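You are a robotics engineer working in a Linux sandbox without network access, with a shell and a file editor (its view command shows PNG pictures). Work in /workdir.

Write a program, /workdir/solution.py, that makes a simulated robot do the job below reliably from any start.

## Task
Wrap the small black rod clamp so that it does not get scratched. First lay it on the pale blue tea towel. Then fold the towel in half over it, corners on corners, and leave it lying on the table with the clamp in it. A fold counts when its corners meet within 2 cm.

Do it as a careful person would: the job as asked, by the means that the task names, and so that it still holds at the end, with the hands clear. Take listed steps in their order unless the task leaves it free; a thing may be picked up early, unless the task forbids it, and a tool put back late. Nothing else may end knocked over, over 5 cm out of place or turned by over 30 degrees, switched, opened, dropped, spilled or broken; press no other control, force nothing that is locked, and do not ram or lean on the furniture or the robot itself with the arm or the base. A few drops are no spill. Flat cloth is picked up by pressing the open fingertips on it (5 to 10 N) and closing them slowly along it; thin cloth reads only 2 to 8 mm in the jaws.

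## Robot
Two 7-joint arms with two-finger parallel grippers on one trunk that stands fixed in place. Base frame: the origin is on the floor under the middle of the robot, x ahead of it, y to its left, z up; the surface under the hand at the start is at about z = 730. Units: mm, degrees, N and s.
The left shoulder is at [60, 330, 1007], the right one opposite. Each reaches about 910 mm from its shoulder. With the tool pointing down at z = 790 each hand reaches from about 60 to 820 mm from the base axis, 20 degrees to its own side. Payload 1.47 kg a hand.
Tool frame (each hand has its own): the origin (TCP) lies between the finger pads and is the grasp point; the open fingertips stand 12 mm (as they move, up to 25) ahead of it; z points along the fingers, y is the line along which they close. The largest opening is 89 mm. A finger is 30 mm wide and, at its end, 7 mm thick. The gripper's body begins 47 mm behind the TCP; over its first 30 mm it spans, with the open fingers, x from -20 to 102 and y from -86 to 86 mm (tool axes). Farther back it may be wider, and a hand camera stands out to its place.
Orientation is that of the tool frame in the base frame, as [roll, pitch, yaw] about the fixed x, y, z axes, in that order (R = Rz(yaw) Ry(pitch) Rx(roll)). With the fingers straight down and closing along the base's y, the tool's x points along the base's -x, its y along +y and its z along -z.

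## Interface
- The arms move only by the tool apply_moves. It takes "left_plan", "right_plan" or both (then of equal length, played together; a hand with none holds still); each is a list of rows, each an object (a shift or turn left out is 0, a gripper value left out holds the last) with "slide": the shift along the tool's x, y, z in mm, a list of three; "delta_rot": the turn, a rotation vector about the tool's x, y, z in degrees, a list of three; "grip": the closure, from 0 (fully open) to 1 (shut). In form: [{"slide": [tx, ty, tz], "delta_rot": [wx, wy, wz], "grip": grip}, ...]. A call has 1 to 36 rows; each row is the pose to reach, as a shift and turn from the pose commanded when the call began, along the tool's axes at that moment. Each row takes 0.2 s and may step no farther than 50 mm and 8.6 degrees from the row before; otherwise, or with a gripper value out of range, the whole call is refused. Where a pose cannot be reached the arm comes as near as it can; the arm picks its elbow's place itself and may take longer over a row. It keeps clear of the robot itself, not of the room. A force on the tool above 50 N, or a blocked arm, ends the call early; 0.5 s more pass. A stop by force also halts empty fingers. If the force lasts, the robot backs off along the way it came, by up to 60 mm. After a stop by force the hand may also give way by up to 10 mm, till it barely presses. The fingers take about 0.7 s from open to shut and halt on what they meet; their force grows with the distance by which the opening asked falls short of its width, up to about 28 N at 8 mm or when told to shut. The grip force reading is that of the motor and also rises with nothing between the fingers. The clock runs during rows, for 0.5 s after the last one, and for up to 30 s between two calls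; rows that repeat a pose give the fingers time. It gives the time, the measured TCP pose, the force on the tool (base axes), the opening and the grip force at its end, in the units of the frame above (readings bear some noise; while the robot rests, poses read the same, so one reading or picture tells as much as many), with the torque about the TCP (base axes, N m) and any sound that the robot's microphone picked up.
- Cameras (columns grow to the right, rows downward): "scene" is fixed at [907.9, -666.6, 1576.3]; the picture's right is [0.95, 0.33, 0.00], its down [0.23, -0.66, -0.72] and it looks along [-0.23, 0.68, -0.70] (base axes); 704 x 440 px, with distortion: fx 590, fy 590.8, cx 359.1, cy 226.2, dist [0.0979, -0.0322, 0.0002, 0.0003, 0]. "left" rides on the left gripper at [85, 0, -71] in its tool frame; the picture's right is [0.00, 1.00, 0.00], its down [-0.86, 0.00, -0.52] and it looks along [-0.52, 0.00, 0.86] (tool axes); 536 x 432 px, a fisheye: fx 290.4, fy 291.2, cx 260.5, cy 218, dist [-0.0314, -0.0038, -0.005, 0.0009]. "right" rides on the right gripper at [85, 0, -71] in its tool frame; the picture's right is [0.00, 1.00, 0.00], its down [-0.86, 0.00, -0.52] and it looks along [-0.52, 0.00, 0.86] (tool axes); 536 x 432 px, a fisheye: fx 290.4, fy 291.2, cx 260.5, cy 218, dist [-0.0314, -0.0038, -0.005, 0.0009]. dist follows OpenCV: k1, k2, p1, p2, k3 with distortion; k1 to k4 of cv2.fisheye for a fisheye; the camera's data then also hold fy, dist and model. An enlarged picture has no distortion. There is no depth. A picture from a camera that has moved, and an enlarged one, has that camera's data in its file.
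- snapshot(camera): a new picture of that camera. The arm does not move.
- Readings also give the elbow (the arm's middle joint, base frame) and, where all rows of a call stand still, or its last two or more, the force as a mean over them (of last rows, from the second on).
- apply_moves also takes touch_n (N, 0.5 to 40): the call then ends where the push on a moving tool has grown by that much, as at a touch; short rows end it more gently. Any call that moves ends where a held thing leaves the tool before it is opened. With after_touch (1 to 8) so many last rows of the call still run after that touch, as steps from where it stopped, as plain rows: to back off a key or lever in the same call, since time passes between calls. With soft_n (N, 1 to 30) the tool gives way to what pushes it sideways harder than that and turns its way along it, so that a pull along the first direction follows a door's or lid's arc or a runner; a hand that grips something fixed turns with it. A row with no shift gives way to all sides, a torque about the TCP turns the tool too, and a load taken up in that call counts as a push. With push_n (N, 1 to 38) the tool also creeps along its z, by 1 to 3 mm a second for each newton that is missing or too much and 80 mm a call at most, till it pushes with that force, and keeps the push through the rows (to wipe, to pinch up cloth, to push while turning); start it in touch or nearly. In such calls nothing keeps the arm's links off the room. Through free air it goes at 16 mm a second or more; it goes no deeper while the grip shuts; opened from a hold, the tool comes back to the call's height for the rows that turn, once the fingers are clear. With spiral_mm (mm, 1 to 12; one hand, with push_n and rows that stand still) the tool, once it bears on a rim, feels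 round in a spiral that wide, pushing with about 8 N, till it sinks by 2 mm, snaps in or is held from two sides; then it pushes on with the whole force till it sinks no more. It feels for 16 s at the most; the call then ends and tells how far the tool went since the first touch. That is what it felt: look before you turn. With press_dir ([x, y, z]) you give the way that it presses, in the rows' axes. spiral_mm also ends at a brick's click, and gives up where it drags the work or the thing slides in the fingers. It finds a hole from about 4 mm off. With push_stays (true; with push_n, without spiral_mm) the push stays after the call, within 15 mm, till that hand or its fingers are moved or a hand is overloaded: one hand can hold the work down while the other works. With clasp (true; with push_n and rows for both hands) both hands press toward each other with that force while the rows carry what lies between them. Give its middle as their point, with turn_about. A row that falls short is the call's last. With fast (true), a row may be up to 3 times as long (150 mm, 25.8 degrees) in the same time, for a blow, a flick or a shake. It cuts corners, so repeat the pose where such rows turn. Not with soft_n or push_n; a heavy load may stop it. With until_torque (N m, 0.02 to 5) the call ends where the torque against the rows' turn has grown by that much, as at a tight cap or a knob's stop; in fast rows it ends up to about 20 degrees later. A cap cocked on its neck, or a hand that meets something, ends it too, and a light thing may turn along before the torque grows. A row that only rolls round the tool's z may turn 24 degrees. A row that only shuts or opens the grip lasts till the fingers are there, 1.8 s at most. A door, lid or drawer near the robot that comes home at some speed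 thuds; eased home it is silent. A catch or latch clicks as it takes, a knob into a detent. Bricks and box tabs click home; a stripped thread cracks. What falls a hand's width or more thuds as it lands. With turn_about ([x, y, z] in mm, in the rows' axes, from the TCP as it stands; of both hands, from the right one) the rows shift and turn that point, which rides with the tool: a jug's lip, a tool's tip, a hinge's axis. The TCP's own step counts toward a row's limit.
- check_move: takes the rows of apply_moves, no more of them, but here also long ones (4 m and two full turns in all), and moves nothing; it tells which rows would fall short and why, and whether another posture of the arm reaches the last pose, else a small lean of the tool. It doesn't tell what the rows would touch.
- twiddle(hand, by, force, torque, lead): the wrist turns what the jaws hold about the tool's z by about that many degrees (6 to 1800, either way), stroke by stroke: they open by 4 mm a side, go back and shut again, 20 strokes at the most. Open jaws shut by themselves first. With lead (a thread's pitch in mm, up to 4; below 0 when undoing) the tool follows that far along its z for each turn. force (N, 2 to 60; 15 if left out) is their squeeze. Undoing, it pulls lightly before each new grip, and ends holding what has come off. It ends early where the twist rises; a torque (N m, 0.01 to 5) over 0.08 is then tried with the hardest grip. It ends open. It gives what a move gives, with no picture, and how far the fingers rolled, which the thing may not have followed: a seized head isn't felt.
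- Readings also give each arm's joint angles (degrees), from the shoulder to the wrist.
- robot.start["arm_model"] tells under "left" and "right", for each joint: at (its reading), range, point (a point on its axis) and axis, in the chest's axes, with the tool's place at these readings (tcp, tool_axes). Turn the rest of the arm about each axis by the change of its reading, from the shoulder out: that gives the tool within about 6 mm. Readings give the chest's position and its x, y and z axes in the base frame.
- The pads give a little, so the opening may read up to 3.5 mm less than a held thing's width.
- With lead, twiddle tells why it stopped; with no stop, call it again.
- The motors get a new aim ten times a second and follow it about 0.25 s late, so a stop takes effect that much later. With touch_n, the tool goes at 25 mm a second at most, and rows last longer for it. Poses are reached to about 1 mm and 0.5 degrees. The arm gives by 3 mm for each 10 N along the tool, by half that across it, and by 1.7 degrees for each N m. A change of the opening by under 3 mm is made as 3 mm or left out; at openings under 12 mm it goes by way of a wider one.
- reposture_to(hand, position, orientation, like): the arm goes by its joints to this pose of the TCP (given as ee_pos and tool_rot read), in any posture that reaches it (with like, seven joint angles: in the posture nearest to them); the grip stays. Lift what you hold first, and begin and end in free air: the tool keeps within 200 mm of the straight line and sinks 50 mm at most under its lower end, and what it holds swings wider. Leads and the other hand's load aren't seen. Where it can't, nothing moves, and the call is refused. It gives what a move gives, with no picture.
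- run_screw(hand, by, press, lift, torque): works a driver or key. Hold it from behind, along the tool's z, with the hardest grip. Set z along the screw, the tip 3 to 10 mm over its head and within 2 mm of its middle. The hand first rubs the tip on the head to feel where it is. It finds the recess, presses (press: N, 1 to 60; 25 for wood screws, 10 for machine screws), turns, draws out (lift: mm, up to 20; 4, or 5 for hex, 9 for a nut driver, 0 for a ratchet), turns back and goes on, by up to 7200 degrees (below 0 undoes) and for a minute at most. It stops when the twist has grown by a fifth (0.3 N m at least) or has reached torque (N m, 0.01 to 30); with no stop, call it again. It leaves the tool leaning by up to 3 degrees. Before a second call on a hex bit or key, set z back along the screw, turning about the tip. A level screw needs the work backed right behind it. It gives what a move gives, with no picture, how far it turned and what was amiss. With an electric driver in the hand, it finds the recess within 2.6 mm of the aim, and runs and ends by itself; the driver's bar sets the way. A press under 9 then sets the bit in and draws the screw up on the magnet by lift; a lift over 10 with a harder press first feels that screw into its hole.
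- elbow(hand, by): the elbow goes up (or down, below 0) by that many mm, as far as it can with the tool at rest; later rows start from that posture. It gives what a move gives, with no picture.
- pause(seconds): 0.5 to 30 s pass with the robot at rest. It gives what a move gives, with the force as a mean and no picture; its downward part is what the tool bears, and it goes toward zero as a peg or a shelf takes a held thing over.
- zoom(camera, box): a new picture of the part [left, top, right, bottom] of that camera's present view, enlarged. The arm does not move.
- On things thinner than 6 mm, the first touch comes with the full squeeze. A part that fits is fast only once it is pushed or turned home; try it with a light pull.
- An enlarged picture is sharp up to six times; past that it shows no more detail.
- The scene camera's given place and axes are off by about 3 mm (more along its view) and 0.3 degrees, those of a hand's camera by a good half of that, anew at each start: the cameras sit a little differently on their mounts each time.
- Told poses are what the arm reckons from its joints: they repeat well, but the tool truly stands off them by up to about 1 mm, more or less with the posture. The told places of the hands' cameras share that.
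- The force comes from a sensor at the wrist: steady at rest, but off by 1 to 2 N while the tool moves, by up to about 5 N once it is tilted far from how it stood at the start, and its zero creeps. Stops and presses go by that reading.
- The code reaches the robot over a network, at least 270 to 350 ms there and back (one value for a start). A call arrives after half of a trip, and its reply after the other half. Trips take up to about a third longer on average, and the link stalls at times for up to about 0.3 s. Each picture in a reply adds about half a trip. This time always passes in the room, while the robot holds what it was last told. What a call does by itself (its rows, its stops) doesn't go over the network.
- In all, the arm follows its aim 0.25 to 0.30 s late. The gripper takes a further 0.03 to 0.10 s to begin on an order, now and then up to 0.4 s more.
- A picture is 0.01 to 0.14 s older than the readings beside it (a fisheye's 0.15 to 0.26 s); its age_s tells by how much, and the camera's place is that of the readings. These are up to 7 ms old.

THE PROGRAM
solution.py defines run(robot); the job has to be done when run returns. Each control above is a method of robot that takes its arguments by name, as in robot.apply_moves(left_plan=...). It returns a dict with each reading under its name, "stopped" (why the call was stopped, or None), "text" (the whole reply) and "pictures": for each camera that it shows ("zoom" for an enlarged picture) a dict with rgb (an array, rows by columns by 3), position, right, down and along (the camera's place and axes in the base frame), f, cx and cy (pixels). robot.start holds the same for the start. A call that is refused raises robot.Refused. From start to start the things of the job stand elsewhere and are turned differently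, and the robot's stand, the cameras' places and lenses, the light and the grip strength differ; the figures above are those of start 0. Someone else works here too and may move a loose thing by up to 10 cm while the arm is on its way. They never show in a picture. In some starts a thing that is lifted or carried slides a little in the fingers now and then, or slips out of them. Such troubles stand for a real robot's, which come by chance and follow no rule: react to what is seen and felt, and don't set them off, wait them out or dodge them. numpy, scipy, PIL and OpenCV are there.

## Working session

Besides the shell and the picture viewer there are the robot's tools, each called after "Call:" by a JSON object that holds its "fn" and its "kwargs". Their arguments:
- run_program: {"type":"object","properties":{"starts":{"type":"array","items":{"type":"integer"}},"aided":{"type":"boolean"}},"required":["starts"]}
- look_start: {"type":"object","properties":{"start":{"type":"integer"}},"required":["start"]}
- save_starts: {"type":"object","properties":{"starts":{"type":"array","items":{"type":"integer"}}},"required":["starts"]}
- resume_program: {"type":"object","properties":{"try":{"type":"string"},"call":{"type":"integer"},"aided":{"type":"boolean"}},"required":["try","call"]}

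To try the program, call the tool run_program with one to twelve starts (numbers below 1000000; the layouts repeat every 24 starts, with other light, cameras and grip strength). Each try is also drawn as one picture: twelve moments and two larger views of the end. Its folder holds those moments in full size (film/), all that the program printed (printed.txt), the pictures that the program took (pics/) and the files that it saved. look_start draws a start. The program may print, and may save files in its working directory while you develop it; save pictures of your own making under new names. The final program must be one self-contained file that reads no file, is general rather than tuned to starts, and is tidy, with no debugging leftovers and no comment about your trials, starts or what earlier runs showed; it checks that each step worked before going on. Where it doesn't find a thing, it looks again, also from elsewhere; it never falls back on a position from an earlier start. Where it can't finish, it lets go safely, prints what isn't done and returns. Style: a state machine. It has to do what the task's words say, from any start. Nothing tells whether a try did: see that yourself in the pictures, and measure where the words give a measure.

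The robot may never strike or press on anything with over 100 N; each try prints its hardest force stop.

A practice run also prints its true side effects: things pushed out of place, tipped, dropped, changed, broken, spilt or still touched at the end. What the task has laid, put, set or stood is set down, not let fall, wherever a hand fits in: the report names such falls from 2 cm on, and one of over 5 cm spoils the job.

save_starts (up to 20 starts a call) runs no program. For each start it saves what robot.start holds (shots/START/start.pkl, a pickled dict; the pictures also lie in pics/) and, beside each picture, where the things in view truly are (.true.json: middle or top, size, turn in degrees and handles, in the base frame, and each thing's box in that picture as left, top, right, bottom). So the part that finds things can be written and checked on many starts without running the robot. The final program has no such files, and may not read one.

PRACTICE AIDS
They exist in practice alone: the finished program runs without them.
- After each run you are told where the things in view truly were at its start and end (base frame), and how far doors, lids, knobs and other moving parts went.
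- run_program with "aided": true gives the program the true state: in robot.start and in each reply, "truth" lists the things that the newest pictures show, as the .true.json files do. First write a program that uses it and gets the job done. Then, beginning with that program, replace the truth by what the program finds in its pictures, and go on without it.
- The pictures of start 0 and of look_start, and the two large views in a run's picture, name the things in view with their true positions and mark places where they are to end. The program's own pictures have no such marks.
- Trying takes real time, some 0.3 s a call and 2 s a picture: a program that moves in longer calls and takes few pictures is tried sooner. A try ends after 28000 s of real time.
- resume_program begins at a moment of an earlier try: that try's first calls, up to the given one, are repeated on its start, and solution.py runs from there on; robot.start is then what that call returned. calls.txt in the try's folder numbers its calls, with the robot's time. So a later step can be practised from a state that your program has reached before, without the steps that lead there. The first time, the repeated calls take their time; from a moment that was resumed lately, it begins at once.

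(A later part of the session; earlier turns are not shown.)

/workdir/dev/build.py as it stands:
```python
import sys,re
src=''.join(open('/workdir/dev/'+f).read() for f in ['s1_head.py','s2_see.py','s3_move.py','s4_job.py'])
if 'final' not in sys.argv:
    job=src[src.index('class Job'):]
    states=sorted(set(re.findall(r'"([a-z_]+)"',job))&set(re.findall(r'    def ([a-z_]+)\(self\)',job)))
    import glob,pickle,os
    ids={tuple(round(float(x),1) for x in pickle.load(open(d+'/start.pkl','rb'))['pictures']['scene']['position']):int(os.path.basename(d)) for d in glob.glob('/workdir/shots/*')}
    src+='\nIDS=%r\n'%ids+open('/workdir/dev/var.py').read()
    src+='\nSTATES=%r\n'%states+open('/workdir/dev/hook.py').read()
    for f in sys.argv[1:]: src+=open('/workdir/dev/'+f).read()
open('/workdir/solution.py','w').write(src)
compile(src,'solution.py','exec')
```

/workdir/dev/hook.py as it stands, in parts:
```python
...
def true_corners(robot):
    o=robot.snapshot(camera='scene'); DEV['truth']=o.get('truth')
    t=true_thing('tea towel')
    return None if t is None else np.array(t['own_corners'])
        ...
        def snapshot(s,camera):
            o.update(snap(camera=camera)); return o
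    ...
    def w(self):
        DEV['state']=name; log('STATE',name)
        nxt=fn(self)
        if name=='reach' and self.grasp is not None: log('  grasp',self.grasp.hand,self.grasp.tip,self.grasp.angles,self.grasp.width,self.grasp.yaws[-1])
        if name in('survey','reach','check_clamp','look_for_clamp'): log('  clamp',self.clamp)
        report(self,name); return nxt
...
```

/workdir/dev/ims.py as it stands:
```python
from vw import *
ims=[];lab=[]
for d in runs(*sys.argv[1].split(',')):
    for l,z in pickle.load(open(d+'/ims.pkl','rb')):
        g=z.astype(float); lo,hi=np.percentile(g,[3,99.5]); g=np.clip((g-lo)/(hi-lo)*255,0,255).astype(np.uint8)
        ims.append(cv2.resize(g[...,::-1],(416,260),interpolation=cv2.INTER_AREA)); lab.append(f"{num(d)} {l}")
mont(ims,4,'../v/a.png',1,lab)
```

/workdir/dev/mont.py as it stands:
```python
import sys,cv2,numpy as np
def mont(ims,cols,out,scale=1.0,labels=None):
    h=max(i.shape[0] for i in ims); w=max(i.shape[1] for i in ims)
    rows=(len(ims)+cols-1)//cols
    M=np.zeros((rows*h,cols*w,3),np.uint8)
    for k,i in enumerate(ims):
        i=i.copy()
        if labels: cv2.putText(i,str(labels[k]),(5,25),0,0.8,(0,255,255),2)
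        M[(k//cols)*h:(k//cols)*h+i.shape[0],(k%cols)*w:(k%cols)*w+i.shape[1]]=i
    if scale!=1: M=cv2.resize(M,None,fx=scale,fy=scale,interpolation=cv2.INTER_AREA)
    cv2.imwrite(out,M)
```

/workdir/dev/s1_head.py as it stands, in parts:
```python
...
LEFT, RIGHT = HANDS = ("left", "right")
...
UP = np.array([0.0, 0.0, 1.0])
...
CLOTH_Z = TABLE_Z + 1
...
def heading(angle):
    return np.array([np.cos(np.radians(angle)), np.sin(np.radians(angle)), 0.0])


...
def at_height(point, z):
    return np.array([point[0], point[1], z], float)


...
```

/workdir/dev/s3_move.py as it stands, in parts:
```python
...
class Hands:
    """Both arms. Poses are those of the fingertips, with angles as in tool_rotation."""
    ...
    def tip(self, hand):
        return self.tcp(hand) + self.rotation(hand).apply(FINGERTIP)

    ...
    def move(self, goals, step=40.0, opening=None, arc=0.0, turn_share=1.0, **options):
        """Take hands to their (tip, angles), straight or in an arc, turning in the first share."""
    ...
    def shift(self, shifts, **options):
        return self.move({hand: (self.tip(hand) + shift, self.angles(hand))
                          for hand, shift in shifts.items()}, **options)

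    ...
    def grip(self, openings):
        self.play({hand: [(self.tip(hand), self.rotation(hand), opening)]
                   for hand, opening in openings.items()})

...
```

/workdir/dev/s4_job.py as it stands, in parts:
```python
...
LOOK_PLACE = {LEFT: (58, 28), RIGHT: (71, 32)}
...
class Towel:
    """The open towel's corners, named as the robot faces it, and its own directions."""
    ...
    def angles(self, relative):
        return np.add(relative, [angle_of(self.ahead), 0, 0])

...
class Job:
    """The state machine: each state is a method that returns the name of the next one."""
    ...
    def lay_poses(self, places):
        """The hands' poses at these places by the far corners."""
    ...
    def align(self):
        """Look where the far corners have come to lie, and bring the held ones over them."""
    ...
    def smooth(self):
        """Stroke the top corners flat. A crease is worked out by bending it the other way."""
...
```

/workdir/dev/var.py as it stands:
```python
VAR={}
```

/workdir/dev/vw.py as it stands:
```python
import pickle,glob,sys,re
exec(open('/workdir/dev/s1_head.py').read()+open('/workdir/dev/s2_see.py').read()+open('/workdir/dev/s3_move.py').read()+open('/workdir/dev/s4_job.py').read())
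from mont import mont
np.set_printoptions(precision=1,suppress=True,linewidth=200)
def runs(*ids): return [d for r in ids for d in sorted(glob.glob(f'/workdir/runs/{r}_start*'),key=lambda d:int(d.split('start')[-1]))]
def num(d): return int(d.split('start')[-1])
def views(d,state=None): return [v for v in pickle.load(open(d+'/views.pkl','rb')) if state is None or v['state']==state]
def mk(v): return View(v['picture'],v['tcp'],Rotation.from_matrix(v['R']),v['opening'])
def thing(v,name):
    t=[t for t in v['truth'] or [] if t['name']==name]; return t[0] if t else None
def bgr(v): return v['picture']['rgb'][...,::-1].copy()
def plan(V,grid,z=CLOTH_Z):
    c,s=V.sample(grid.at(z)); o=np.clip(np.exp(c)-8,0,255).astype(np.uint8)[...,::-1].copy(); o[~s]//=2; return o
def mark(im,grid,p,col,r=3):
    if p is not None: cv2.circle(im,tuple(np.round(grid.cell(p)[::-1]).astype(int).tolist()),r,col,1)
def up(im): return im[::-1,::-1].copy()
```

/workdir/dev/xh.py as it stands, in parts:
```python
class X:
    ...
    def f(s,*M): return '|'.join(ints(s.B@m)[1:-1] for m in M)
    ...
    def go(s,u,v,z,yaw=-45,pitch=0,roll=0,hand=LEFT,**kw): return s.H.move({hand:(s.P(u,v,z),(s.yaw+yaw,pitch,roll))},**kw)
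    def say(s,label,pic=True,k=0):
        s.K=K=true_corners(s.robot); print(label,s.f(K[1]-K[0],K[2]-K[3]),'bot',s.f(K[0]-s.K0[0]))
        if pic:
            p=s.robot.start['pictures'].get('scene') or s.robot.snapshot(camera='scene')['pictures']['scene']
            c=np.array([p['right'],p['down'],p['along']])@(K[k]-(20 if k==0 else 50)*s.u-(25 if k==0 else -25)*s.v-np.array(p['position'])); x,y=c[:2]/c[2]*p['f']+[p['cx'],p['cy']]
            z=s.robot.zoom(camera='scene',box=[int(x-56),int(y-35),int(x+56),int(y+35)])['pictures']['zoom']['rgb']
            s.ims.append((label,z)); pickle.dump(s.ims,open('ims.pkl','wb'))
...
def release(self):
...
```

Call:
{"fn": "run_program", "kwargs": {"starts": [10,13,14,15,20,23,25,27,29,32,35,36], "aided": true}}

```text
start 10: the program ran to its end; ended at 193 s after 101 calls; force stops 0; side effects: none; picture: runs/054_start10/film.png
truly, at the start (base frame, mm): rod clamp middle [576.0, 151.0, 742.0], turned -166.0 degrees; tea towel middle [649.0, -101.0, 731.0], its own corners [[778.0, 79.0, 731.0], [480.0, 29.0, 731.0], [525.0, -272.0, 731.0], [823.0, -221.0, 731.0]], 100% lying open; tea table top top [765.0, 250.0, 730.0], turned -90.0 degrees; mug middle [453.0, 280.0, 777.0], turned -140.0 degrees; mug middle [633.0, 350.0, 777.0], turned -100.0 degrees; mug middle [483.0, 450.0, 777.0], turned 180.0 degrees
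truly, at the end (base frame, mm): tea towel middle [577.0, -114.0, 736.0], its own corners [[628.0, 44.0, 731.0], [633.0, 34.0, 732.0], [655.0, -254.0, 731.0], [661.0, -250.0, 731.0]], 50% lying open; tea table top top [765.0, 250.0, 730.0], turned -90.0 degrees; mug middle [453.0, 280.0, 777.0], turned -140.0 degrees; mug middle [633.0, 350.0, 777.0], turned -100.0 degrees; mug middle [483.0, 450.0, 777.0], turned 180.0 degrees
truly, parts that move: kettle lid turns from 0 (shut) to 82 (open) degrees: -0 at the start, -0 to -0 on the way, -0 at the end; kettle switch turns from 0 (shut) to 14 (open) degrees: 0 at the start, 0 to 0 on the way, 0 at the end
aim 0,-1,0|-1,0,0|2,2,0|-1,3,0 w [2.4, 2.0] fold 0,-3,0|1,-4,0 align 3,3,0|-1,-1,0 held -46,19,19|-2,1,23 T 3 release -26,-35,25|-9,-2,7 smooth 3,-11,1|-7,-3,0 The corners meet within 3 mm (left) and 7 mm (right).
The clamp is wrapped.

start 13: the program ran to its end; ended at 194 s after 101 calls; force stops 0; side effects: none; picture: runs/054_start13/film.png
truly, at the start (base frame, mm): rod clamp middle [401.0, 284.0, 742.0], turned -1.0 degrees; tea towel middle [599.0, -51.0, 731.0], its own corners [[728.0, 129.0, 731.0], [430.0, 79.0, 731.0], [475.0, -222.0, 731.0], [773.0, -171.0, 731.0]], 100% lying open; tea table top top [715.0, 300.0, 730.0], turned -90.0 degrees; mug middle [520.0, 299.0, 777.0], turned -140.0 degrees; mug middle [550.0, 469.0, 777.0], turned 180.0 degrees; mug middle [700.0, 369.0, 777.0], turned -100.0 degrees
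truly, at the end (base frame, mm): tea towel middle [581.0, -59.0, 736.0], its own corners [[635.0, 94.0, 731.0], [631.0, 93.0, 733.0], [664.0, -192.0, 731.0], [659.0, -200.0, 731.0]], 51% lying open; tea table top top [715.0, 300.0, 730.0], turned -90.0 degrees; mug middle [520.0, 299.0, 777.0], turned -140.0 degrees; mug middle [700.0, 369.0, 777.0], turned -100.0 degrees; mug middle [550.0, 469.0, 777.0], turned 180.0 degrees; flask cup middle [900.0, 400.0, 962.0], turned -90.0 degrees; vacuum flask middle [900.0, 400.0, 856.0], turned -90.0 degrees
truly, parts that move: kettle switch turns from 0 (shut) to 14 (open) degrees: 0 at the start, 0 to 0 on the way, 0 at the end; kettle lid turns from 0 (shut) to 82 (open) degrees: -0 at the start, -0 to -0 on the way, -0 at the end
aim -1,0,0|0,0,0|2,1,0|0,-3,0 w [2.5, 2.2] fold 7,-11,0|-3,-4,0 align 1,-2,0|-2,1,0 held -45,21,18|-2,2,24 T 4 release -26,-23,24|4,7,5 smooth -4,0,2|6,7,0 The corners meet within 10 mm (left) and 10 mm (right).
The clamp is wrapped.

start 14: the program ran to its end; ended at 197 s after 101 calls; force stops 0; side effects: none; picture: runs/054_start14/film.png
truly, at the start (base frame, mm): rod clamp middle [370.0, 155.0, 742.0], turned -110.0 degrees; tea towel middle [599.0, -51.0, 731.0], its own corners [[728.0, 129.0, 731.0], [430.0, 79.0, 731.0], [475.0, -222.0, 731.0], [773.0, -171.0, 731.0]], 100% lying open; tea table top top [715.0, 300.0, 730.0], turned -90.0 degrees; mug middle [562.0, 330.0, 777.0], turned -140.0 degrees
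truly, at the end (base frame, mm): rod clamp middle [560.0, -48.0, 743.0], turned -85.0 degrees; tea towel middle [574.0, -56.0, 735.0], its own corners [[633.0, 95.0, 731.0], [630.0, 94.0, 733.0], [644.0, -196.0, 733.0], [654.0, -197.0, 731.0]], 50% lying open; tea table top top [715.0, 300.0, 730.0], turned -90.0 degrees; mug middle [562.0, 330.0, 777.0], turned -140.0 degrees; mug middle [743.0, 400.0, 777.0], turned -100.0 degrees; mug middle [592.0, 500.0, 777.0], turned 180.0 degrees; vacuum flask middle [900.0, 400.0, 856.0], turned -90.0 degrees; flask cup middle [900.0, 400.0, 962.0], turned -90.0 degrees
truly, parts that move: kettle switch turns from 0 (shut) to 14 (open) degrees: 0 at the start, 0 to 0 on the way, 0 at the end; kettle lid turns from 0 (shut) to 82 (open) degrees: -0 at the start, -0 to -0 on the way, -0 at the end
aim 0,0,0|0,1,0|3,2,0|0,1,0 w [2.4, 1.6] fold 4,-9,0|-5,-6,0 align 2,-1,0|-1,-1,0 held -45,19,18|-3,3,25 T 2 release -31,-28,25|-12,4,4 smooth -3,0,2|-10,3,2 The corners meet within 8 mm (left) and 12 mm (right).
The clamp is wrapped.

start 15: the program ran to its end; ended at 201 s after 109 calls; force stops 0; side effects: none; picture: runs/054_start15/film.png
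truly, at the start (base frame, mm): rod clamp middle [690.0, 260.0, 742.0], turned -171.0 degrees; tea towel middle [599.0, -101.0, 731.0], its own corners [[728.0, 79.0, 731.0], [430.0, 29.0, 731.0], [475.0, -272.0, 731.0], [773.0, -221.0, 731.0]], 100% lying open; tea table top top [715.0, 250.0, 730.0], turned -90.0 degrees; kettle switch middle [724.0, 632.0, 768.0], turned to 0.0 degrees (shut 0.0, open 14.0); mug middle [550.0, 506.0, 777.0], turned 180.0 degrees; kettle lid middle [821.0, 684.0, 945.0], turned to -0.0 degrees (shut 0.0, open 82.0); kettle middle [820.0, 656.0, 844.0], turned -90.0 degrees; kettle base middle [820.0, 688.0, 741.0], turned -90.0 degrees; mug middle [700.0, 405.0, 777.0], turned -100.0 degrees; mug middle [520.0, 335.0, 777.0], turned -140.0 degrees
truly, at the end (base frame, mm): tea towel middle [578.0, -104.0, 736.0], its own corners [[624.0, 54.0, 731.0], [628.0, 48.0, 733.0], [664.0, -239.0, 731.0], [660.0, -240.0, 731.0]], 51% lying open; tea table top top [715.0, 250.0, 730.0], turned -90.0 degrees; mug middle [520.0, 335.0, 777.0], turned -140.0 degrees; mug middle [700.0, 405.0, 777.0], turned -100.0 degrees; vacuum flask middle [900.0, 350.0, 856.0], turned -90.0 degrees; flask cup middle [900.0, 350.0, 962.0], turned -90.0 degrees
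truly, parts that move: kettle switch turns from 0 (shut) to 14 (open) degrees: 0 at the start, 0 to 0 on the way, 0 at the end; kettle lid turns from 0 (shut) to 82 (open) degrees: -0 at the start, -0 to -0 on the way, -0 at the end
aim 1,1,0|0,0,0|0,2,0|1,1,0 w [2.4, 2.0] fold -2,1,0|0,1,0 align 1,0,0|-1,1,0 held -46,18,18|-3,3,24 T 4 release -23,-32,27|-8,12,32 smooth 3,-7,2|4,0,0 The corners meet within 7 mm (left) and 3 mm (right).
The clamp is wrapped.

start 20: the program ran to its end; ended at 185 s after 101 calls; force stops 0; side effects: none; picture: runs/054_start20/film.png
truly, at the start (base frame, mm): rod clamp middle [308.0, 137.0, 742.0], turned 114.0 degrees; tea towel middle [549.0, -101.0, 731.0], its own corners [[678.0, 79.0, 731.0], [380.0, 29.0, 731.0], [425.0, -272.0, 731.0], [723.0, -221.0, 731.0]], 100% lying open; tea table top top [665.0, 250.0, 730.0], turned -90.0 degrees; mug middle [470.0, 250.0, 777.0], turned -140.0 degrees; mug middle [650.0, 320.0, 777.0], turned -100.0 degrees; mug middle [500.0, 421.0, 777.0], turned 180.0 degrees; flask cup middle [850.0, 350.0, 962.0], turned -90.0 degrees; vacuum flask middle [850.0, 350.0, 856.0], turned -90.0 degrees
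truly, at the end (base frame, mm): rod clamp middle [556.0, -93.0, 743.0], turned 98.0 degrees; tea towel middle [575.0, -93.0, 735.0], its own corners [[622.0, 61.0, 731.0], [619.0, 60.0, 733.0], [665.0, -222.0, 731.0], [659.0, -232.0, 731.0]], 52% lying open; tea table top top [665.0, 250.0, 730.0], turned -90.0 degrees; mug middle [470.0, 250.0, 777.0], turned -140.0 degrees; mug middle [650.0, 320.0, 777.0], turned -100.0 degrees; vacuum flask middle [850.0, 350.0, 856.0], turned -90.0 degrees; flask cup middle [850.0, 350.0, 962.0], turned -90.0 degrees; mug middle [500.0, 421.0, 777.0], turned 180.0 degrees
truly, parts that move: kettle lid turns from 0 (shut) to 82 (open) degrees: -0 at the start, -0 to -0 on the way, -0 at the end; kettle switch turns from 0 (shut) to 14 (open) degrees: 0 at the start, 0 to 0 on the way, 0 at the end
aim 1,1,0|0,-1,0|2,0,0|2,-2,0 w [2.4, 2.0] fold -3,2,0|-2,3,0 align 0,0,0|0,1,0 held -47,18,18|-4,3,24 T 4 release -26,-26,23|5,8,4 smooth -3,0,2|8,9,0 The corners meet within 8 mm (left) and 11 mm (right).
The clamp is wrapped.

start 23: the program ran to its end; ended at 192 s after 101 calls; force stops 0; side effects: none; picture: runs/054_start23/film.png
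truly, at the start (base frame, mm): rod clamp middle [751.0, 379.0, 742.0], turned 54.0 degrees; tea towel middle [599.0, -51.0, 731.0], its own corners [[728.0, 129.0, 731.0], [430.0, 79.0, 731.0], [475.0, -222.0, 731.0], [773.0, -171.0, 731.0]], 100% lying open; tea table top top [715.0, 300.0, 730.0], turned -90.0 degrees; mug middle [550.0, 583.0, 777.0], turned 180.0 degrees; mug middle [520.0, 412.0, 777.0], turned -140.0 degrees
truly, at the end (base frame, mm): tea towel middle [573.0, -54.0, 735.0], its own corners [[626.0, 100.0, 731.0], [623.0, 98.0, 733.0], [653.0, -189.0, 733.0], [656.0, -193.0, 731.0]], 50% lying open; tea table top top [715.0, 300.0, 730.0], turned -90.0 degrees; mug middle [520.0, 412.0, 777.0], turned -140.0 degrees; mug middle [700.0, 482.0, 777.0], turned -100.0 degrees; flask cup middle [900.0, 400.0, 962.0], turned -90.0 degrees; vacuum flask middle [900.0, 400.0, 856.0], turned -90.0 degrees
truly, parts that move: kettle switch turns from 0 (shut) to 14 (open) degrees: 0 at the start, 0 to 0 on the way, 0 at the end; kettle lid turns from 0 (shut) to 82 (open) degrees: -0 at the start, -0 to -0 on the way, -0 at the end
aim 0,1,0|0,0,0|0,0,0|-2,4,0 w [2.5, 2.1] fold 1,0,0|2,-3,0 align 1,0,0|-4,-1,0 held -43,19,18|-2,1,22 T 3 release -31,-28,23|-4,5,3 smooth -3,-1,2|-2,4,2 The corners meet within 10 mm (left) and 8 mm (right).
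The clamp is wrapped.

start 25: the program ran to its end; ended at 186 s after 101 calls; force stops 0; side effects: none; picture: runs/054_start25/film.png
truly, at the start (base frame, mm): rod clamp middle [620.0, 289.0, 742.0], turned 91.0 degrees; tea towel middle [599.0, -101.0, 731.0], its own corners [[728.0, 79.0, 731.0], [430.0, 29.0, 731.0], [475.0, -272.0, 731.0], [773.0, -221.0, 731.0]], 100% lying open; tea table top top [715.0, 250.0, 730.0], turned -90.0 degrees; mug middle [520.0, 400.0, 777.0], turned -140.0 degrees; mug middle [700.0, 470.0, 777.0], turned -100.0 degrees; mug middle [550.0, 570.0, 777.0], turned 180.0 degrees; flask cup middle [900.0, 350.0, 962.0], turned -90.0 degrees
truly, at the end (base frame, mm): rod clamp middle [560.0, -99.0, 743.0], turned 97.0 degrees; tea towel middle [577.0, -100.0, 736.0], its own corners [[626.0, 53.0, 731.0], [623.0, 52.0, 733.0], [665.0, -230.0, 731.0], [658.0, -240.0, 731.0]], 51% lying open; tea table top top [715.0, 250.0, 730.0], turned -90.0 degrees; mug middle [520.0, 400.0, 777.0], turned -140.0 degrees; vacuum flask middle [900.0, 350.0, 856.0], turned -90.0 degrees; flask cup middle [900.0, 350.0, 962.0], turned -90.0 degrees
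truly, parts that move: kettle lid turns from 0 (shut) to 82 (open) degrees: -0 at the start, -0 to -0 on the way, -0 at the end; kettle switch turns from 0 (shut) to 14 (open) degrees: 0 at the start, 0 to 0 on the way, 0 at the end
aim 0,1,0|0,0,0|1,4,0|-1,1,0 w [2.4, 2.0] fold -1,-2,0|1,0,0 align 0,-2,0|-1,0,0 held -45,20,18|-4,3,24 T 5 release -26,-24,23|5,9,1 smooth -3,0,2|9,9,0 The corners meet within 8 mm (left) and 12 mm (right).
The clamp is wrapped.

start 27: the program ran to its end; ended at 193 s after 101 calls; force stops 0; side effects: none; picture: runs/054_start27/film.png
truly, at the start (base frame, mm): rod clamp middle [763.0, 228.0, 742.0], turned 135.0 degrees; tea towel middle [649.0, -1.0, 731.0], its own corners [[778.0, 179.0, 731.0], [480.0, 129.0, 731.0], [525.0, -172.0, 731.0], [823.0, -121.0, 731.0]], 100% lying open; tea table top top [765.0, 350.0, 730.0], turned -90.0 degrees; mug middle [506.0, 380.0, 777.0], turned -140.0 degrees; mug middle [536.0, 550.0, 777.0], turned 180.0 degrees
truly, at the end (base frame, mm): rod clamp middle [554.0, -10.0, 743.0], turned 97.0 degrees; tea towel middle [573.0, -11.0, 736.0], its own corners [[620.0, 145.0, 731.0], [622.0, 142.0, 734.0], [658.0, -147.0, 732.0], [657.0, -148.0, 731.0]], 51% lying open; tea table top top [765.0, 350.0, 730.0], turned -90.0 degrees; mug middle [506.0, 380.0, 777.0], turned -140.0 degrees; mug middle [686.0, 450.0, 777.0], turned -100.0 degrees; mug middle [536.0, 550.0, 777.0], turned 180.0 degrees
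truly, parts that move: kettle lid turns from 0 (shut) to 82 (open) degrees: -0 at the start, -0 to -0 on the way, -0 at the end; kettle switch turns from 0 (shut) to 14 (open) degrees: 0 at the start, 0 to 0 on the way, 0 at the end
aim 1,2,0|0,0,0|2,1,0|1,-1,0 w [2.4, 1.9] fold -4,1,0|-2,2,0 align 0,-1,0|-3,-2,0 held -44,18,19|-3,3,24 T 3 release -21,-29,26|-4,3,2 smooth 1,-3,3|1,1,1 The corners meet within 6 mm (left) and 2 mm (right).
The clamp is wrapped.

start 29: the program ran to its end; ended at 187 s after 101 calls; force stops 0; side effects: none; picture: runs/054_start29/film.png
truly, at the start (base frame, mm): rod clamp middle [700.0, 269.0, 742.0], turned -41.0 degrees; tea towel middle [599.0, -1.0, 731.0], its own corners [[728.0, 179.0, 731.0], [430.0, 129.0, 731.0], [475.0, -171.0, 731.0], [773.0, -121.0, 731.0]], 100% lying open; tea table top top [715.0, 350.0, 730.0], turned -90.0 degrees; mug middle [632.0, 550.0, 777.0], turned 180.0 degrees
truly, at the end (base frame, mm): rod clamp middle [553.0, -1.0, 743.0], turned -82.0 degrees; tea towel middle [570.0, -5.0, 735.0], its own corners [[619.0, 152.0, 731.0], [621.0, 146.0, 734.0], [653.0, -140.0, 733.0], [654.0, -142.0, 731.0]], 51% lying open; tea table top top [715.0, 350.0, 730.0], turned -90.0 degrees; mug middle [602.0, 380.0, 777.0], turned -140.0 degrees; mug middle [782.0, 450.0, 777.0], turned -100.0 degrees; mug middle [632.0, 550.0, 777.0], turned 180.0 degrees; vacuum flask middle [900.0, 450.0, 856.0], turned -90.0 degrees; flask cup middle [900.0, 450.0, 962.0], turned -90.0 degrees
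truly, parts that move: kettle switch turns from 0 (shut) to 14 (open) degrees: 0 at the start, 0 to 0 on the way, 0 at the end; kettle lid turns from 0 (shut) to 82 (open) degrees: -0 at the start, -0 to -0 on the way, -0 at the end
aim 1,-1,0|0,-1,0|1,0,0|0,-2,0 w [2.4, 2.0] fold -2,1,0|-1,2,0 align 1,0,0|-1,0,0 held -47,17,19|-3,3,24 T 3 release -24,-31,26|-16,17,37 smooth 1,-6,3|-1,2,2 The corners meet within 11 mm (left) and 3 mm (right).
The clamp is wrapped.

start 32: the program ran to its end; ended at 187 s after 106 calls; force stops 0; side effects: none; picture: runs/054_start32/film.png
truly, at the start (base frame, mm): rod clamp middle [372.0, 387.0, 742.0], turned -91.0 degrees; tea towel middle [599.0, -1.0, 731.0], its own corners [[728.0, 179.0, 731.0], [430.0, 129.0, 731.0], [475.0, -172.0, 731.0], [773.0, -121.0, 731.0]], 100% lying open; tea table top top [715.0, 350.0, 730.0], turned -90.0 degrees; mug middle [520.0, 421.0, 777.0], turned -140.0 degrees; mug middle [700.0, 491.0, 777.0], turned -100.0 degrees; mug middle [550.0, 591.0, 777.0], turned 180.0 degrees; flask cup middle [900.0, 450.0, 962.0], turned -90.0 degrees; vacuum flask middle [900.0, 450.0, 856.0], turned -90.0 degrees
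truly, at the end (base frame, mm): rod clamp middle [560.0, -4.0, 743.0], turned -85.0 degrees; tea towel middle [578.0, -7.0, 736.0], its own corners [[630.0, 145.0, 731.0], [632.0, 143.0, 735.0], [663.0, -140.0, 731.0], [656.0, -148.0, 731.0]], 51% lying open; tea table top top [715.0, 350.0, 730.0], turned -90.0 degrees; mug middle [520.0, 421.0, 777.0], turned -140.0 degrees; mug middle [700.0, 491.0, 777.0], turned -100.0 degrees; vacuum flask middle [900.0, 450.0, 856.0], turned -90.0 degrees; flask cup middle [900.0, 450.0, 962.0], turned -90.0 degrees
truly, parts that move: kettle switch turns from 0 (shut) to 14 (open) degrees: 0 at the start, 0 to 0 on the way, 0 at the end; kettle lid turns from 0 (shut) to 82 (open) degrees: -0 at the start, -0 to -0 on the way, -0 at the end
aim 0,0,0|1,1,0|2,1,0|2,-1,0 w [2.3, 2.0] fold 7,-9,0|-2,-5,0 align 0,0,0|0,1,0 held -46,20,18|-3,2,23 T 4 release -24,-27,25|1,7,1 smooth 2,-2,4|8,7,0 The corners meet within 7 mm (left) and 12 mm (right).
The clamp is wrapped.

start 35: the program ran to its end; ended at 232 s after 131 calls; force stops 0; side effects: none; picture: runs/054_start35/film.png
truly, at the start (base frame, mm): rod clamp middle [455.0, 461.0, 742.0], turned 152.0 degrees; tea towel middle [649.0, -51.0, 731.0], its own corners [[778.0, 129.0, 731.0], [480.0, 79.0, 731.0], [525.0, -221.0, 731.0], [823.0, -171.0, 731.0]], 100% lying open; tea table top top [765.0, 300.0, 730.0], turned -90.0 degrees; mug middle [570.0, 419.0, 777.0], turned -140.0 degrees
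truly, at the end (base frame, mm): tea towel middle [572.0, -59.0, 735.0], its own corners [[626.0, 93.0, 731.0], [622.0, 91.0, 733.0], [624.0, -195.0, 734.0], [644.0, -195.0, 731.0]], 48% lying open; tea table top top [765.0, 300.0, 730.0], turned -90.0 degrees; mug middle [570.0, 419.0, 777.0], turned -140.0 degrees
truly, parts that move: kettle lid turns from 0 (shut) to 82 (open) degrees: -0 at the start, -0 to -0 on the way, -0 at the end; kettle switch turns from 0 (shut) to 14 (open) degrees: 0 at the start, 0 to 0 on the way, 0 at the end
aim 0,1,0|0,0,0|1,3,0|1,0,0 w [2.4, 2.4] fold -1,-2,0|-3,1,0 align 0,-1,0|-1,-1,0 held -46,20,18|-5,5,28 T 3 release -26,-24,24|-22,4,14 smooth -3,-1,2|-22,1,8 smooth -3,-1,2|-21,4,3 smooth -4,-1,2|-20,3,3 The corners meet within 11 mm (left) and 20 mm (right).
Not done: the towel is folded, but its corners are 20 mm apart.

start 36: the program ran to its end; ended at 182 s after 101 calls; force stops 0; side effects: none; picture: runs/054_start36/film.png
truly, at the start (base frame, mm): rod clamp middle [564.0, 238.0, 742.0], turned -7.0 degrees; tea towel middle [599.0, -51.0, 731.0], its own corners [[728.0, 129.0, 731.0], [430.0, 79.0, 731.0], [475.0, -222.0, 731.0], [773.0, -171.0, 731.0]], 100% lying open; tea table top top [715.0, 300.0, 730.0], turned -90.0 degrees; mug middle [431.0, 330.0, 777.0], turned -140.0 degrees; mug middle [612.0, 400.0, 777.0], turned -100.0 degrees; mug middle [461.0, 500.0, 777.0], turned 180.0 degrees
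truly, at the end (base frame, mm): rod clamp middle [557.0, -52.0, 743.0], turned -83.0 degrees; tea towel middle [571.0, -54.0, 735.0], its own corners [[620.0, 100.0, 731.0], [616.0, 99.0, 733.0], [660.0, -184.0, 731.0], [656.0, -193.0, 731.0]], 51% lying open; tea table top top [715.0, 300.0, 730.0], turned -90.0 degrees; mug middle [431.0, 330.0, 777.0], turned -140.0 degrees; mug middle [612.0, 400.0, 777.0], turned -100.0 degrees; vacuum flask middle [900.0, 400.0, 856.0], turned -90.0 degrees; flask cup middle [900.0, 400.0, 962.0], turned -90.0 degrees; mug middle [461.0, 500.0, 777.0], turned 180.0 degrees
truly, parts that move: kettle switch turns from 0 (shut) to 14 (open) degrees: 0 at the start, 0 to 0 on the way, 0 at the end; kettle lid turns from 0 (shut) to 82 (open) degrees: -0 at the start, -0 to -0 on the way, -0 at the end
aim 1,0,0|-1,0,0|-1,-1,0|3,-3,0 w [2.5, 2.0] fold 0,2,0|-2,3,0 align 1,0,0|0,-1,0 held -47,20,19|-2,0,22 T 4 release -30,-27,25|3,9,0 smooth -4,0,2|5,8,0 The corners meet within 8 mm (left) and 9 mm (right).
The clamp is wrapped.
```

```bash
cd /workdir/dev && cat > t12.py <<'E'
from vw import *
ims=[];lab=[]
for d in runs(sys.argv[1]):
    if str(num(d)) not in sys.argv[2].split(','): continue
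    for v in views(d):
        if v['state'] in ('align','measure') and v['hand']=='right': ims.append(bgr(v)[20:370,60:476]); lab.append(f"{num(d)} {v['state']}")
mont(ims,4,'../v/a.png',1,lab)
E
python3 t12.py 054 35,14,36; sed -n '/STATE pinch/,/STATE fold/p' ../runs/054_start35/log.txt | cut -c1-150 | grep -v left; sed -n '/STATE pinch/,/STATE fold/p' ../runs/054_start36/log.txt | cut -c1-150| grep -v left
```

```text
STATE pinch
  play 1 {} t 100.1 None
       right [ 524.9 -220.2  831. ] [54,0,0] err 0.0 F [0.0, -0.3, 0.2] w 30.8 0.1 [-20,12,34,124,-9,46,-34] st 412
  play 7 {} t 102.3 None
       right [ 542.2 -196.6  810.9] [54,40,0] err 0.4 F [0.5, -0.6, -1.1] w 30.8 0.0 [-54,20,66,140,68,12,-113] st 312
  play 3 {} t 103.7 None
       right [ 541.5 -196.1  745.8] [55,40,0] err 0.6 F [0.9, -0.9, -1.2] w 30.8 0.0 [-53,44,67,136,72,-7,-131] st 319
  play 8 {'push_n': 7.0, 'push_stays': True} t 106.1 None
       right [ 542.7 -195.3  741.8] [55,40,0] err 4.3 F [-0.6, -1.4, 8.3] w 30.8 0.2 [-54,47,68,136,71,-9,-132] st 321
  play 8 {'push_n': 7.0} t 108.5 None
  play 13 {'push_n': 7.0} t 112.1 None
  play 10 {'push_n': 7.0} t 115.5 None
       right [ 542.8 -194.7  741.7] [55,41,0] err 0.7 F [-0.1, -0.2, 7.4] w 2.4 27.7 [-54,46,67,136,71,-8,-132] st 321
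  play 4 {} t 117.1 None
       right [ 541.3 -194.2  752.6] [55,40,0] err 4.5 F [0.8, -0.7, -1.2] w 2.4 27.8 [-53,41,67,137,71,-5,-128] st 318
TRUE pinch [[778.0, 127.0, 731.0], [513.0, 54.0, 732.0], [524.0, -218.0, 753.0], [813.0, -175.0, 731.0]] {'name': 'rod clamp', 'centre': [713.0, -36.0
STATE fold
STATE pinch
  play 1 {} t 97.6 None
       right [ 475.8 -223.5  830.7] [55,0,0] err 0.1 F [0.3, 0.0, 0.1] w 30.8 0.0 [-14,2,29,135,-1,43,-39] st 366
  play 7 {} t 100.0 None
       right [ 491.  -197.9  811.1] [54,40,0] err 0.8 F [1.4, 0.3, 0.3] w 30.8 0.0 [-14,1,24,147,89,26,-126] st 260
  play 3 {} t 101.5 None
       right [ 492.2 -198.2  745.3] [55,40,0] err 0.9 F [1.1, -0.1, 0.9] w 30.8 0.0 [-19,16,29,142,104,21,-148] st 271
  play 8 {'push_n': 7.0, 'push_stays': True} t 104.1 None
       right [ 492.9 -197.3  742.1] [55,40,0] err 3.4 F [-0.1, 0.4, 7.7] w 30.8 0.8 [-18,17,28,142,106,21,-149] st 272
  play 8 {'push_n': 7.0} t 106.5 None
  play 13 {'push_n': 7.0} t 110.0 None
  play 10 {'push_n': 7.0} t 113.3 None
       right [ 493.3 -197.   742.1] [56,40,-1] err 0.5 F [0.7, 0.6, 6.4] w 2.0 21.3 [-18,17,28,142,106,22,-150] st 272
  play 4 {} t 115.0 None
       right [ 491.4 -196.2  753.8] [55,40,0] err 3.8 F [1.2, 0.7, 0.4] w 2.0 21.3 [-18,14,29,143,103,22,-146] st 268
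TRUE pinch [[726.0, 127.0, 731.0], [464.0, 52.0, 732.0], [479.0, -215.0, 758.0], [760.0, -176.0, 731.0]] {'name': 'rod clamp', 'centre': [662.0, -36.0
STATE fold
```

View /workdir/v/a.png

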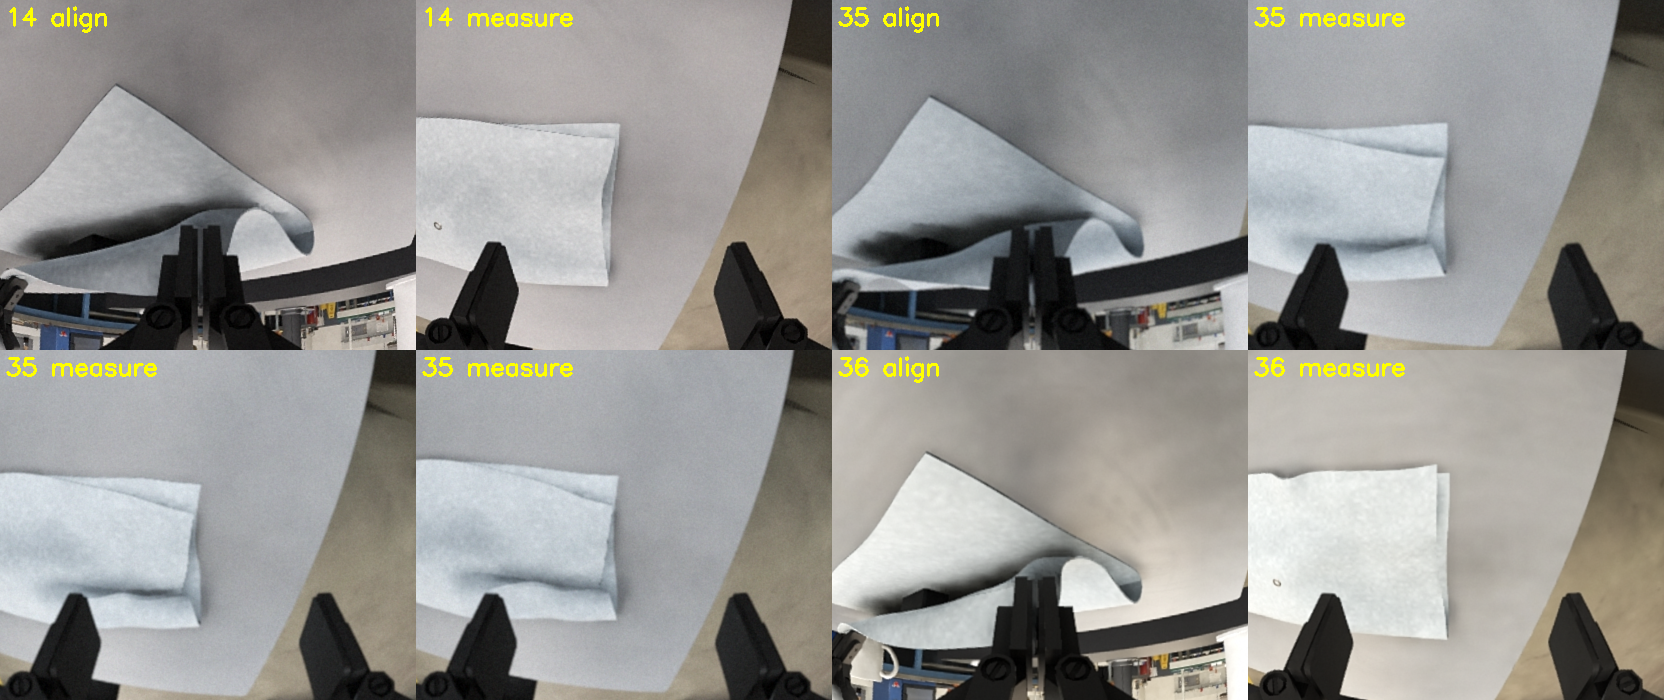

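```bash
cd /workdir/dev && tail -45 ../runs/054_start35/calls.txt | cut -c1-90; cat x2.py | head -30; grep -n "STATE\|TRUE" ../runs/054_start35/log.txt | cut -c1-150 | tail -16
```

```text
87 163.4 s apply_moves
88 165.9 s apply_moves
89 167.7 s apply_moves
90 169.7 s apply_moves
91 170.0 s snapshot
92 173.0 s apply_moves
93 173.3 s snapshot
94 173.8 s snapshot
95 176.7 s apply_moves
96 177.0 s snapshot
97 177.6 s snapshot
98 180.0 s apply_moves
99 182.3 s apply_moves
100 183.5 s apply_moves
101 185.9 s apply_moves
102 187.7 s apply_moves
103 189.6 s apply_moves
104 191.4 s apply_moves
105 193.4 s apply_moves
106 193.7 s snapshot
107 197.3 s apply_moves
108 197.6 s snapshot
109 198.1 s snapshot
110 201.0 s apply_moves
111 201.3 s snapshot
112 201.9 s snapshot
113 204.3 s apply_moves
114 206.5 s apply_moves
115 207.8 s apply_moves
116 210.2 s apply_moves
117 212.0 s apply_moves
118 213.8 s apply_moves
119 215.6 s apply_moves
120 217.7 s apply_moves
121 217.9 s snapshot
122 220.9 s apply_moves
123 221.2 s snapshot
124 221.7 s snapshot
125 224.7 s apply_moves
126 225.0 s snapshot
127 225.5 s snapshot
128 227.6 s apply_moves
129 229.0 s apply_moves
130 230.1 s apply_moves
131 231.5 s apply_moves
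def run(robot):
    x=X(robot); H=x.H
    H.move({RIGHT:(H.tip(RIGHT)+[-80,-80,60],H.angles(RIGHT))})
    x.away(); x.say('start')
    x.tent(47); x.away(); x.say('tent47')
    x.tent(59); x.away(); x.say('tent59')
120:TRUE align [[632.0, 102.0, 731.0], [601.0, 61.0, 739.0], [603.0, -184.0, 777.0], [658.0, -200.0, 731.0]] {'name': 'rod clamp', 'centre': [560.0, -
121:STATE release
131:TRUE release [[632.0, 102.0, 731.0], [610.0, 74.0, 755.0], [636.0, -200.0, 745.0], [658.0, -200.0, 731.0]] {'name': 'rod clamp', 'centre': [560.0,
132:STATE smooth
161:TRUE smooth [[626.0, 93.0, 731.0], [623.0, 91.0, 733.0], [637.0, -201.0, 739.0], [659.0, -198.0, 731.0]] {'name': 'rod clamp', 'centre': [561.0, -
162:STATE inspect
166:STATE measure
170:STATE smooth
187:TRUE smooth [[626.0, 93.0, 731.0], [623.0, 91.0, 733.0], [629.0, -195.0, 734.0], [650.0, -196.0, 731.0]] None
188:STATE inspect
192:STATE measure
196:STATE smooth
213:TRUE smooth [[626.0, 93.0, 731.0], [622.0, 91.0, 733.0], [624.0, -195.0, 734.0], [644.0, -195.0, 731.0]] None
214:STATE inspect
218:STATE measure
222:STATE let_go
```

```bash
cd /workdir/dev && cat > x3.py <<'E'
def run(robot):
    x=X(robot); H=x.H
    x.C=at_height(x.K[3],CLOTH_Z)
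    H.move({LEFT:(H.tip(LEFT)+[-40,80,60],H.angles(LEFT))})
    def away(): x.go(-60,-60,130,0,hand=RIGHT)
    away(); x.say('start',k=3)
    for h in (8,5.5,4):
        x.C=at_height(x.K[3],CLOTH_Z)
        H.grip({RIGHT:0})
        x.go(-165,22,60,90,hand=RIGHT); x.go(-165,22,h+14,90,hand=RIGHT,step=20); x.go(-135,22,h,90,hand=RIGHT,step=8)
        x.go(5,22,h,90,hand=RIGHT,step=8)
        H.shift({RIGHT:UP*60}); away(); x.say('h%s'%h,k=3); print(x.f(x.K[3]-x.K0[3]))
E
python3 build.py xh.py x3.py
```

```text
(no output)
```

Call:
{"fn": "resume_program", "kwargs": {"try": "054_start35", "call": 97, "aided": true}}

```text
start 35: the program crashed; ended at 217 s after 22 calls; force stops 0; side effects: tea towel is still touched; picture: runs/055_start35/film.png
truly, at the start (base frame, mm): rod clamp middle [455.0, 461.0, 742.0], turned 152.0 degrees; tea towel middle [649.0, -51.0, 731.0], its own corners [[778.0, 129.0, 731.0], [480.0, 79.0, 731.0], [525.0, -221.0, 731.0], [823.0, -171.0, 731.0]], 100% lying open; tea table top top [765.0, 300.0, 730.0], turned -90.0 degrees; mug middle [570.0, 419.0, 777.0], turned -140.0 degrees
truly, at the end (base frame, mm): rod clamp middle [662.0, -65.0, 743.0], turned 177.0 degrees; tea towel middle [690.0, -63.0, 738.0], its own corners [[547.0, 40.0, 731.0], [587.0, 30.0, 733.0], [851.0, -86.0, 732.0], [828.0, -51.0, 731.0]], 45% lying open; tea table top top [765.0, 300.0, 730.0], turned -90.0 degrees; mug middle [570.0, 419.0, 777.0], turned -140.0 degrees; mug middle [750.0, 489.0, 777.0], turned -100.0 degrees; mug middle [600.0, 590.0, 777.0], turned 180.0 degrees
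truly, parts that move: kettle lid turns from 0 (shut) to 82 (open) degrees: -0 at the start, -0 to -0 on the way, -0 at the end; kettle switch turns from 0 (shut) to 14 (open) degrees: 0 at the start, 0 to 0 on the way, 0 at the end; water cooler cold paddle turns from 0 (shut) to 22 (open) degrees: -0 at the start, -0 to -0 on the way, -0 at the end
start -3,-2,2|-22,-1,8 bot 0,0,0
h8 -2,-4,2|-16,-14,8 bot -86,14,0
93,81,0
Traceback (most recent call last):
  File "solution.py", line 1140, in run
    H.shift({RIGHT:UP*60}); away(); x.say('h%s'%h,k=3); print(x.f(x.K[3]-x.K0[3]))
    ~~~~~~~^^^^^^^^^^^^^^^
  File "solution.py", line 497, in shift
    return self.move({hand: (self.tip(hand) + shift, self.angles(hand))
           ~~~~~~~~~^^^^^^^^^^^^^^^^^^^^^^^^^^^^^^^^^^^^^^^^^^^^^^^^^^^
  File "solution.py", line 494, in move
    return self.play(ways, **options)
           ~~~~~~~~~^^^^^^^^^^^^^^^^^
  File "solution.py", line 1035, in play
    try: return _play(self,ways,**kw)
                ~~~~~^^^^^^^^^^^^^^^^
  File "solution.py", line 479, in play
    raise Blocked("a pose was out of reach")
<run_path>.Blocked: a pose was out of reach
```

```bash
cd /workdir/dev && sed -n '50,76p' ../runs/054_start35/calls.txt | cut -c1-30 | paste - - - -; sed -n '/STATE fold/,/STATE release/p' ../runs/054_start35/log.txt | cut -c1-130
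```

```text
50 97.0 s apply_moves	51 97.2 s snapshot	52 97.8 s snapshot	53 98.3 s snapshot
54 100.1 s apply_moves	55 102.3 s apply_moves	56 103.7 s apply_moves	57 106.1 s apply_moves
58 108.5 s apply_moves	59 112.1 s apply_moves	60 115.5 s apply_moves	61 117.1 s apply_moves
62 117.4 s snapshot	63 120.3 s apply_moves	64 123.5 s apply_moves	65 128.6 s apply_moves
66 128.8 s snapshot	67 129.3 s snapshot	68 129.8 s snapshot	69 131.7 s apply_moves
70 133.3 s apply_moves	71 137.5 s apply_moves	72 137.8 s snapshot	73 139.4 s apply_moves
74 141.8 s apply_moves	75 144.6 s apply_moves	76 144.9 s snapshot	
STATE fold
  play 9 {} t 120.3 None
       left [518.8  51.3 775.4] [-104,0,0] err 0.7 F [-0.1, -0.7, -0.2] w 2.4 27.8 [-9,34,44,111,-32,48,-51] st 462
       right [ 541.9 -194.4  775.9] [32,0,0] err 0.7 F [-0.3, -0.7, 0.4] w 2.0 27.6 [22,20,-7,122,3,39,-19] st 425
  play 12 {} t 123.5 None
       left [380.9  28.  776. ] [-103,0,0] err 0.2 F [-0.1, -0.3, -0.1] w 2.4 27.8 [-11,18,53,134,-24,38,-42] st 367
       right [ 403.2 -217.4  776.6] [32,0,0] err 0.9 F [0.1, -0.2, 0.2] w 2.0 27.1 [24,-2,-6,151,0,31,-14] st 289
  play 21 {} t 128.6 None
       left [576.9  67.7 758.6] [-36,0,-35] err 0.8 F [-1.4, -0.9, 1.9] w 2.4 27.7 [-15,53,39,88,3,60,-22] st 549
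       right [ 588.7 -189.6  762.9] [-35,-32,0] err 1.3 F [0.0, 1.0, 0.8] w 2.0 26.5 [11,50,-8,76,26,83,30] st 579
TRUE fold [[632.0, 102.0, 731.0], [572.0, 57.0, 757.0], [583.0, -186.0, 791.0], [658.0, -200.0, 731.0]] {'name': 'rod clamp', 'cen
STATE align
  play 4 {} t 131.7 None
       left [607.3  71.4 753.7] [-35,0,-35] err 1.1 F [-1.3, -1.5, 2.3] w 2.4 27.9 [-12,58,37,78,2,64,-22] st 576
       right [ 617.6 -187.2  762.7] [-36,-32,0] err 0.4 F [-0.1, 1.3, 0.3] w 2.0 26.7 [9,56,-7,63,26,88,32] st 608
  play 4 {} t 133.3 None
       left [606.7  71.5 741. ] [-35,0,-35] err 0.4 F [-1.6, -2.5, 1.9] w 2.4 27.6 [-12,59,37,78,1,64,-23] st 577
       right [ 609.1 -187.5  749.1] [-36,-32,0] err 0.8 F [0.1, 2.5, 0.9] w 2.0 26.8 [10,55,-7,68,26,84,31] st 598
  play 17 {'touch_n': 3.0} t 137.5 stopped in row 17 (left hand): the force on the tool changed by as much as was asked; the comma
       left [605.3  72.3 741.3] [-36,0,-35] err 4.2 F [-1.5, -2.8, 1.6] w 2.4 27.8 [-12,59,37,78,1,64,-23] st 576
       right [ 609.2 -187.9  749.3] [-35,-32,1] err 4.6 F [0.0, 2.9, 0.6] w 2.0 26.5 [10,55,-7,68,26,84,31] st 598
TRUE align [[632.0, 102.0, 731.0], [601.0, 61.0, 739.0], [603.0, -184.0, 777.0], [658.0, -200.0, 731.0]] {'name': 'rod clamp', 'ce
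STATE release
```

```bash
cd /workdir/dev && cat > x3.py <<'E'
def rebuild2(robot):
    job=Job(robot); H=job.hands; K=true_corners(robot)
    u=heading(9.6); v=heading(99.6); far={LEFT:at_height(K[0],CLOTH_Z),RIGHT:at_height(K[3],CLOTH_Z)}
    job.towel=Towel(np.array([far[RIGHT],far[LEFT],far[LEFT]-303*u,far[RIGHT]-303*u])); job.far_corners=far
    job.span=(H.tip(LEFT)-H.tip(RIGHT))@v
    return job
def shot(x,label,c):
    p=x.robot.snapshot(camera='scene')['pictures']['scene'] if not hasattr(x,'p') else x.p; x.p=p
    c=np.array([p['right'],p['down'],p['along']])@(c-np.array(p['position'])); a,b=c[:2]/c[2]*p['f']+[p['cx'],p['cy']]
    z=x.robot.zoom(camera='scene',box=[int(a-88),int(b-55),int(a+88),int(b+55)])['pictures']['zoom']['rgb']
    x.ims.append((label,z)); pickle.dump(x.ims,open('ims.pkl','wb'))
def run(robot):
    x=X(robot); job=rebuild2(robot); H=job.hands; c=x.K[3]-130*x.u+30*x.v+20*UP
    old=Hands.play
    def play(self,ways,**kw):
        n=len(ways[LEFT])
        for i in range(0,n,3):
            old(self,{h:w[i:i+3] for h,w in ways.items()},**kw); shot(x,str(i+3),c)
    shot(x,'0',c)
    Hands.play=play
    H.move(job.lay_poses(LOOK_PLACE), step=10, arc=ARC, turn_share=0.75)
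    Hands.play=old
    job.align(); shot(x,'align',c); job.release(); shot(x,'rel',c); job.smooth(); shot(x,'sm',c); x.say('end',False)
ARC=38
E
python3 build.py xh.py x3.py
```

```text
(no output)
```

Call:
{"fn": "resume_program", "kwargs": {"try": "054_start35", "call": 64, "aided": true}}

```text
start 35: the program ran to its end; ended at 182 s after 47 calls; force stops 0; side effects: none; picture: runs/056_start35/film.png
truly, at the start (base frame, mm): rod clamp middle [455.0, 461.0, 742.0], turned 152.0 degrees; tea towel middle [649.0, -51.0, 731.0], its own corners [[778.0, 129.0, 731.0], [480.0, 79.0, 731.0], [525.0, -221.0, 731.0], [823.0, -171.0, 731.0]], 100% lying open; tea table top top [765.0, 300.0, 730.0], turned -90.0 degrees; mug middle [570.0, 419.0, 777.0], turned -140.0 degrees
truly, at the end (base frame, mm): rod clamp middle [561.0, -57.0, 743.0], turned 96.0 degrees; tea towel middle [574.0, -58.0, 736.0], its own corners [[627.0, 94.0, 731.0], [626.0, 93.0, 735.0], [637.0, -200.0, 738.0], [658.0, -198.0, 731.0]], 50% lying open; tea table top top [765.0, 300.0, 730.0], turned -90.0 degrees; mug middle [570.0, 419.0, 777.0], turned -140.0 degrees
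truly, parts that move: kettle lid turns from 0 (shut) to 82 (open) degrees: -0 at the start, -0 to -0 on the way, -0 at the end; kettle switch turns from 0 (shut) to 14 (open) degrees: 0 at the start, 0 to 0 on the way, 0 at the end
align 0,-3,0|-1,-2,0 held -46,21,18|-5,5,28 T 3 release -27,-25,24|-22,5,13 smooth -1,-1,4|-21,2,7 end -1,-1,4|-21,0,7 bot -1,-10,0
```

```bash
cd /workdir/dev && python3 ims.py 056
```

```text
(no output)
```

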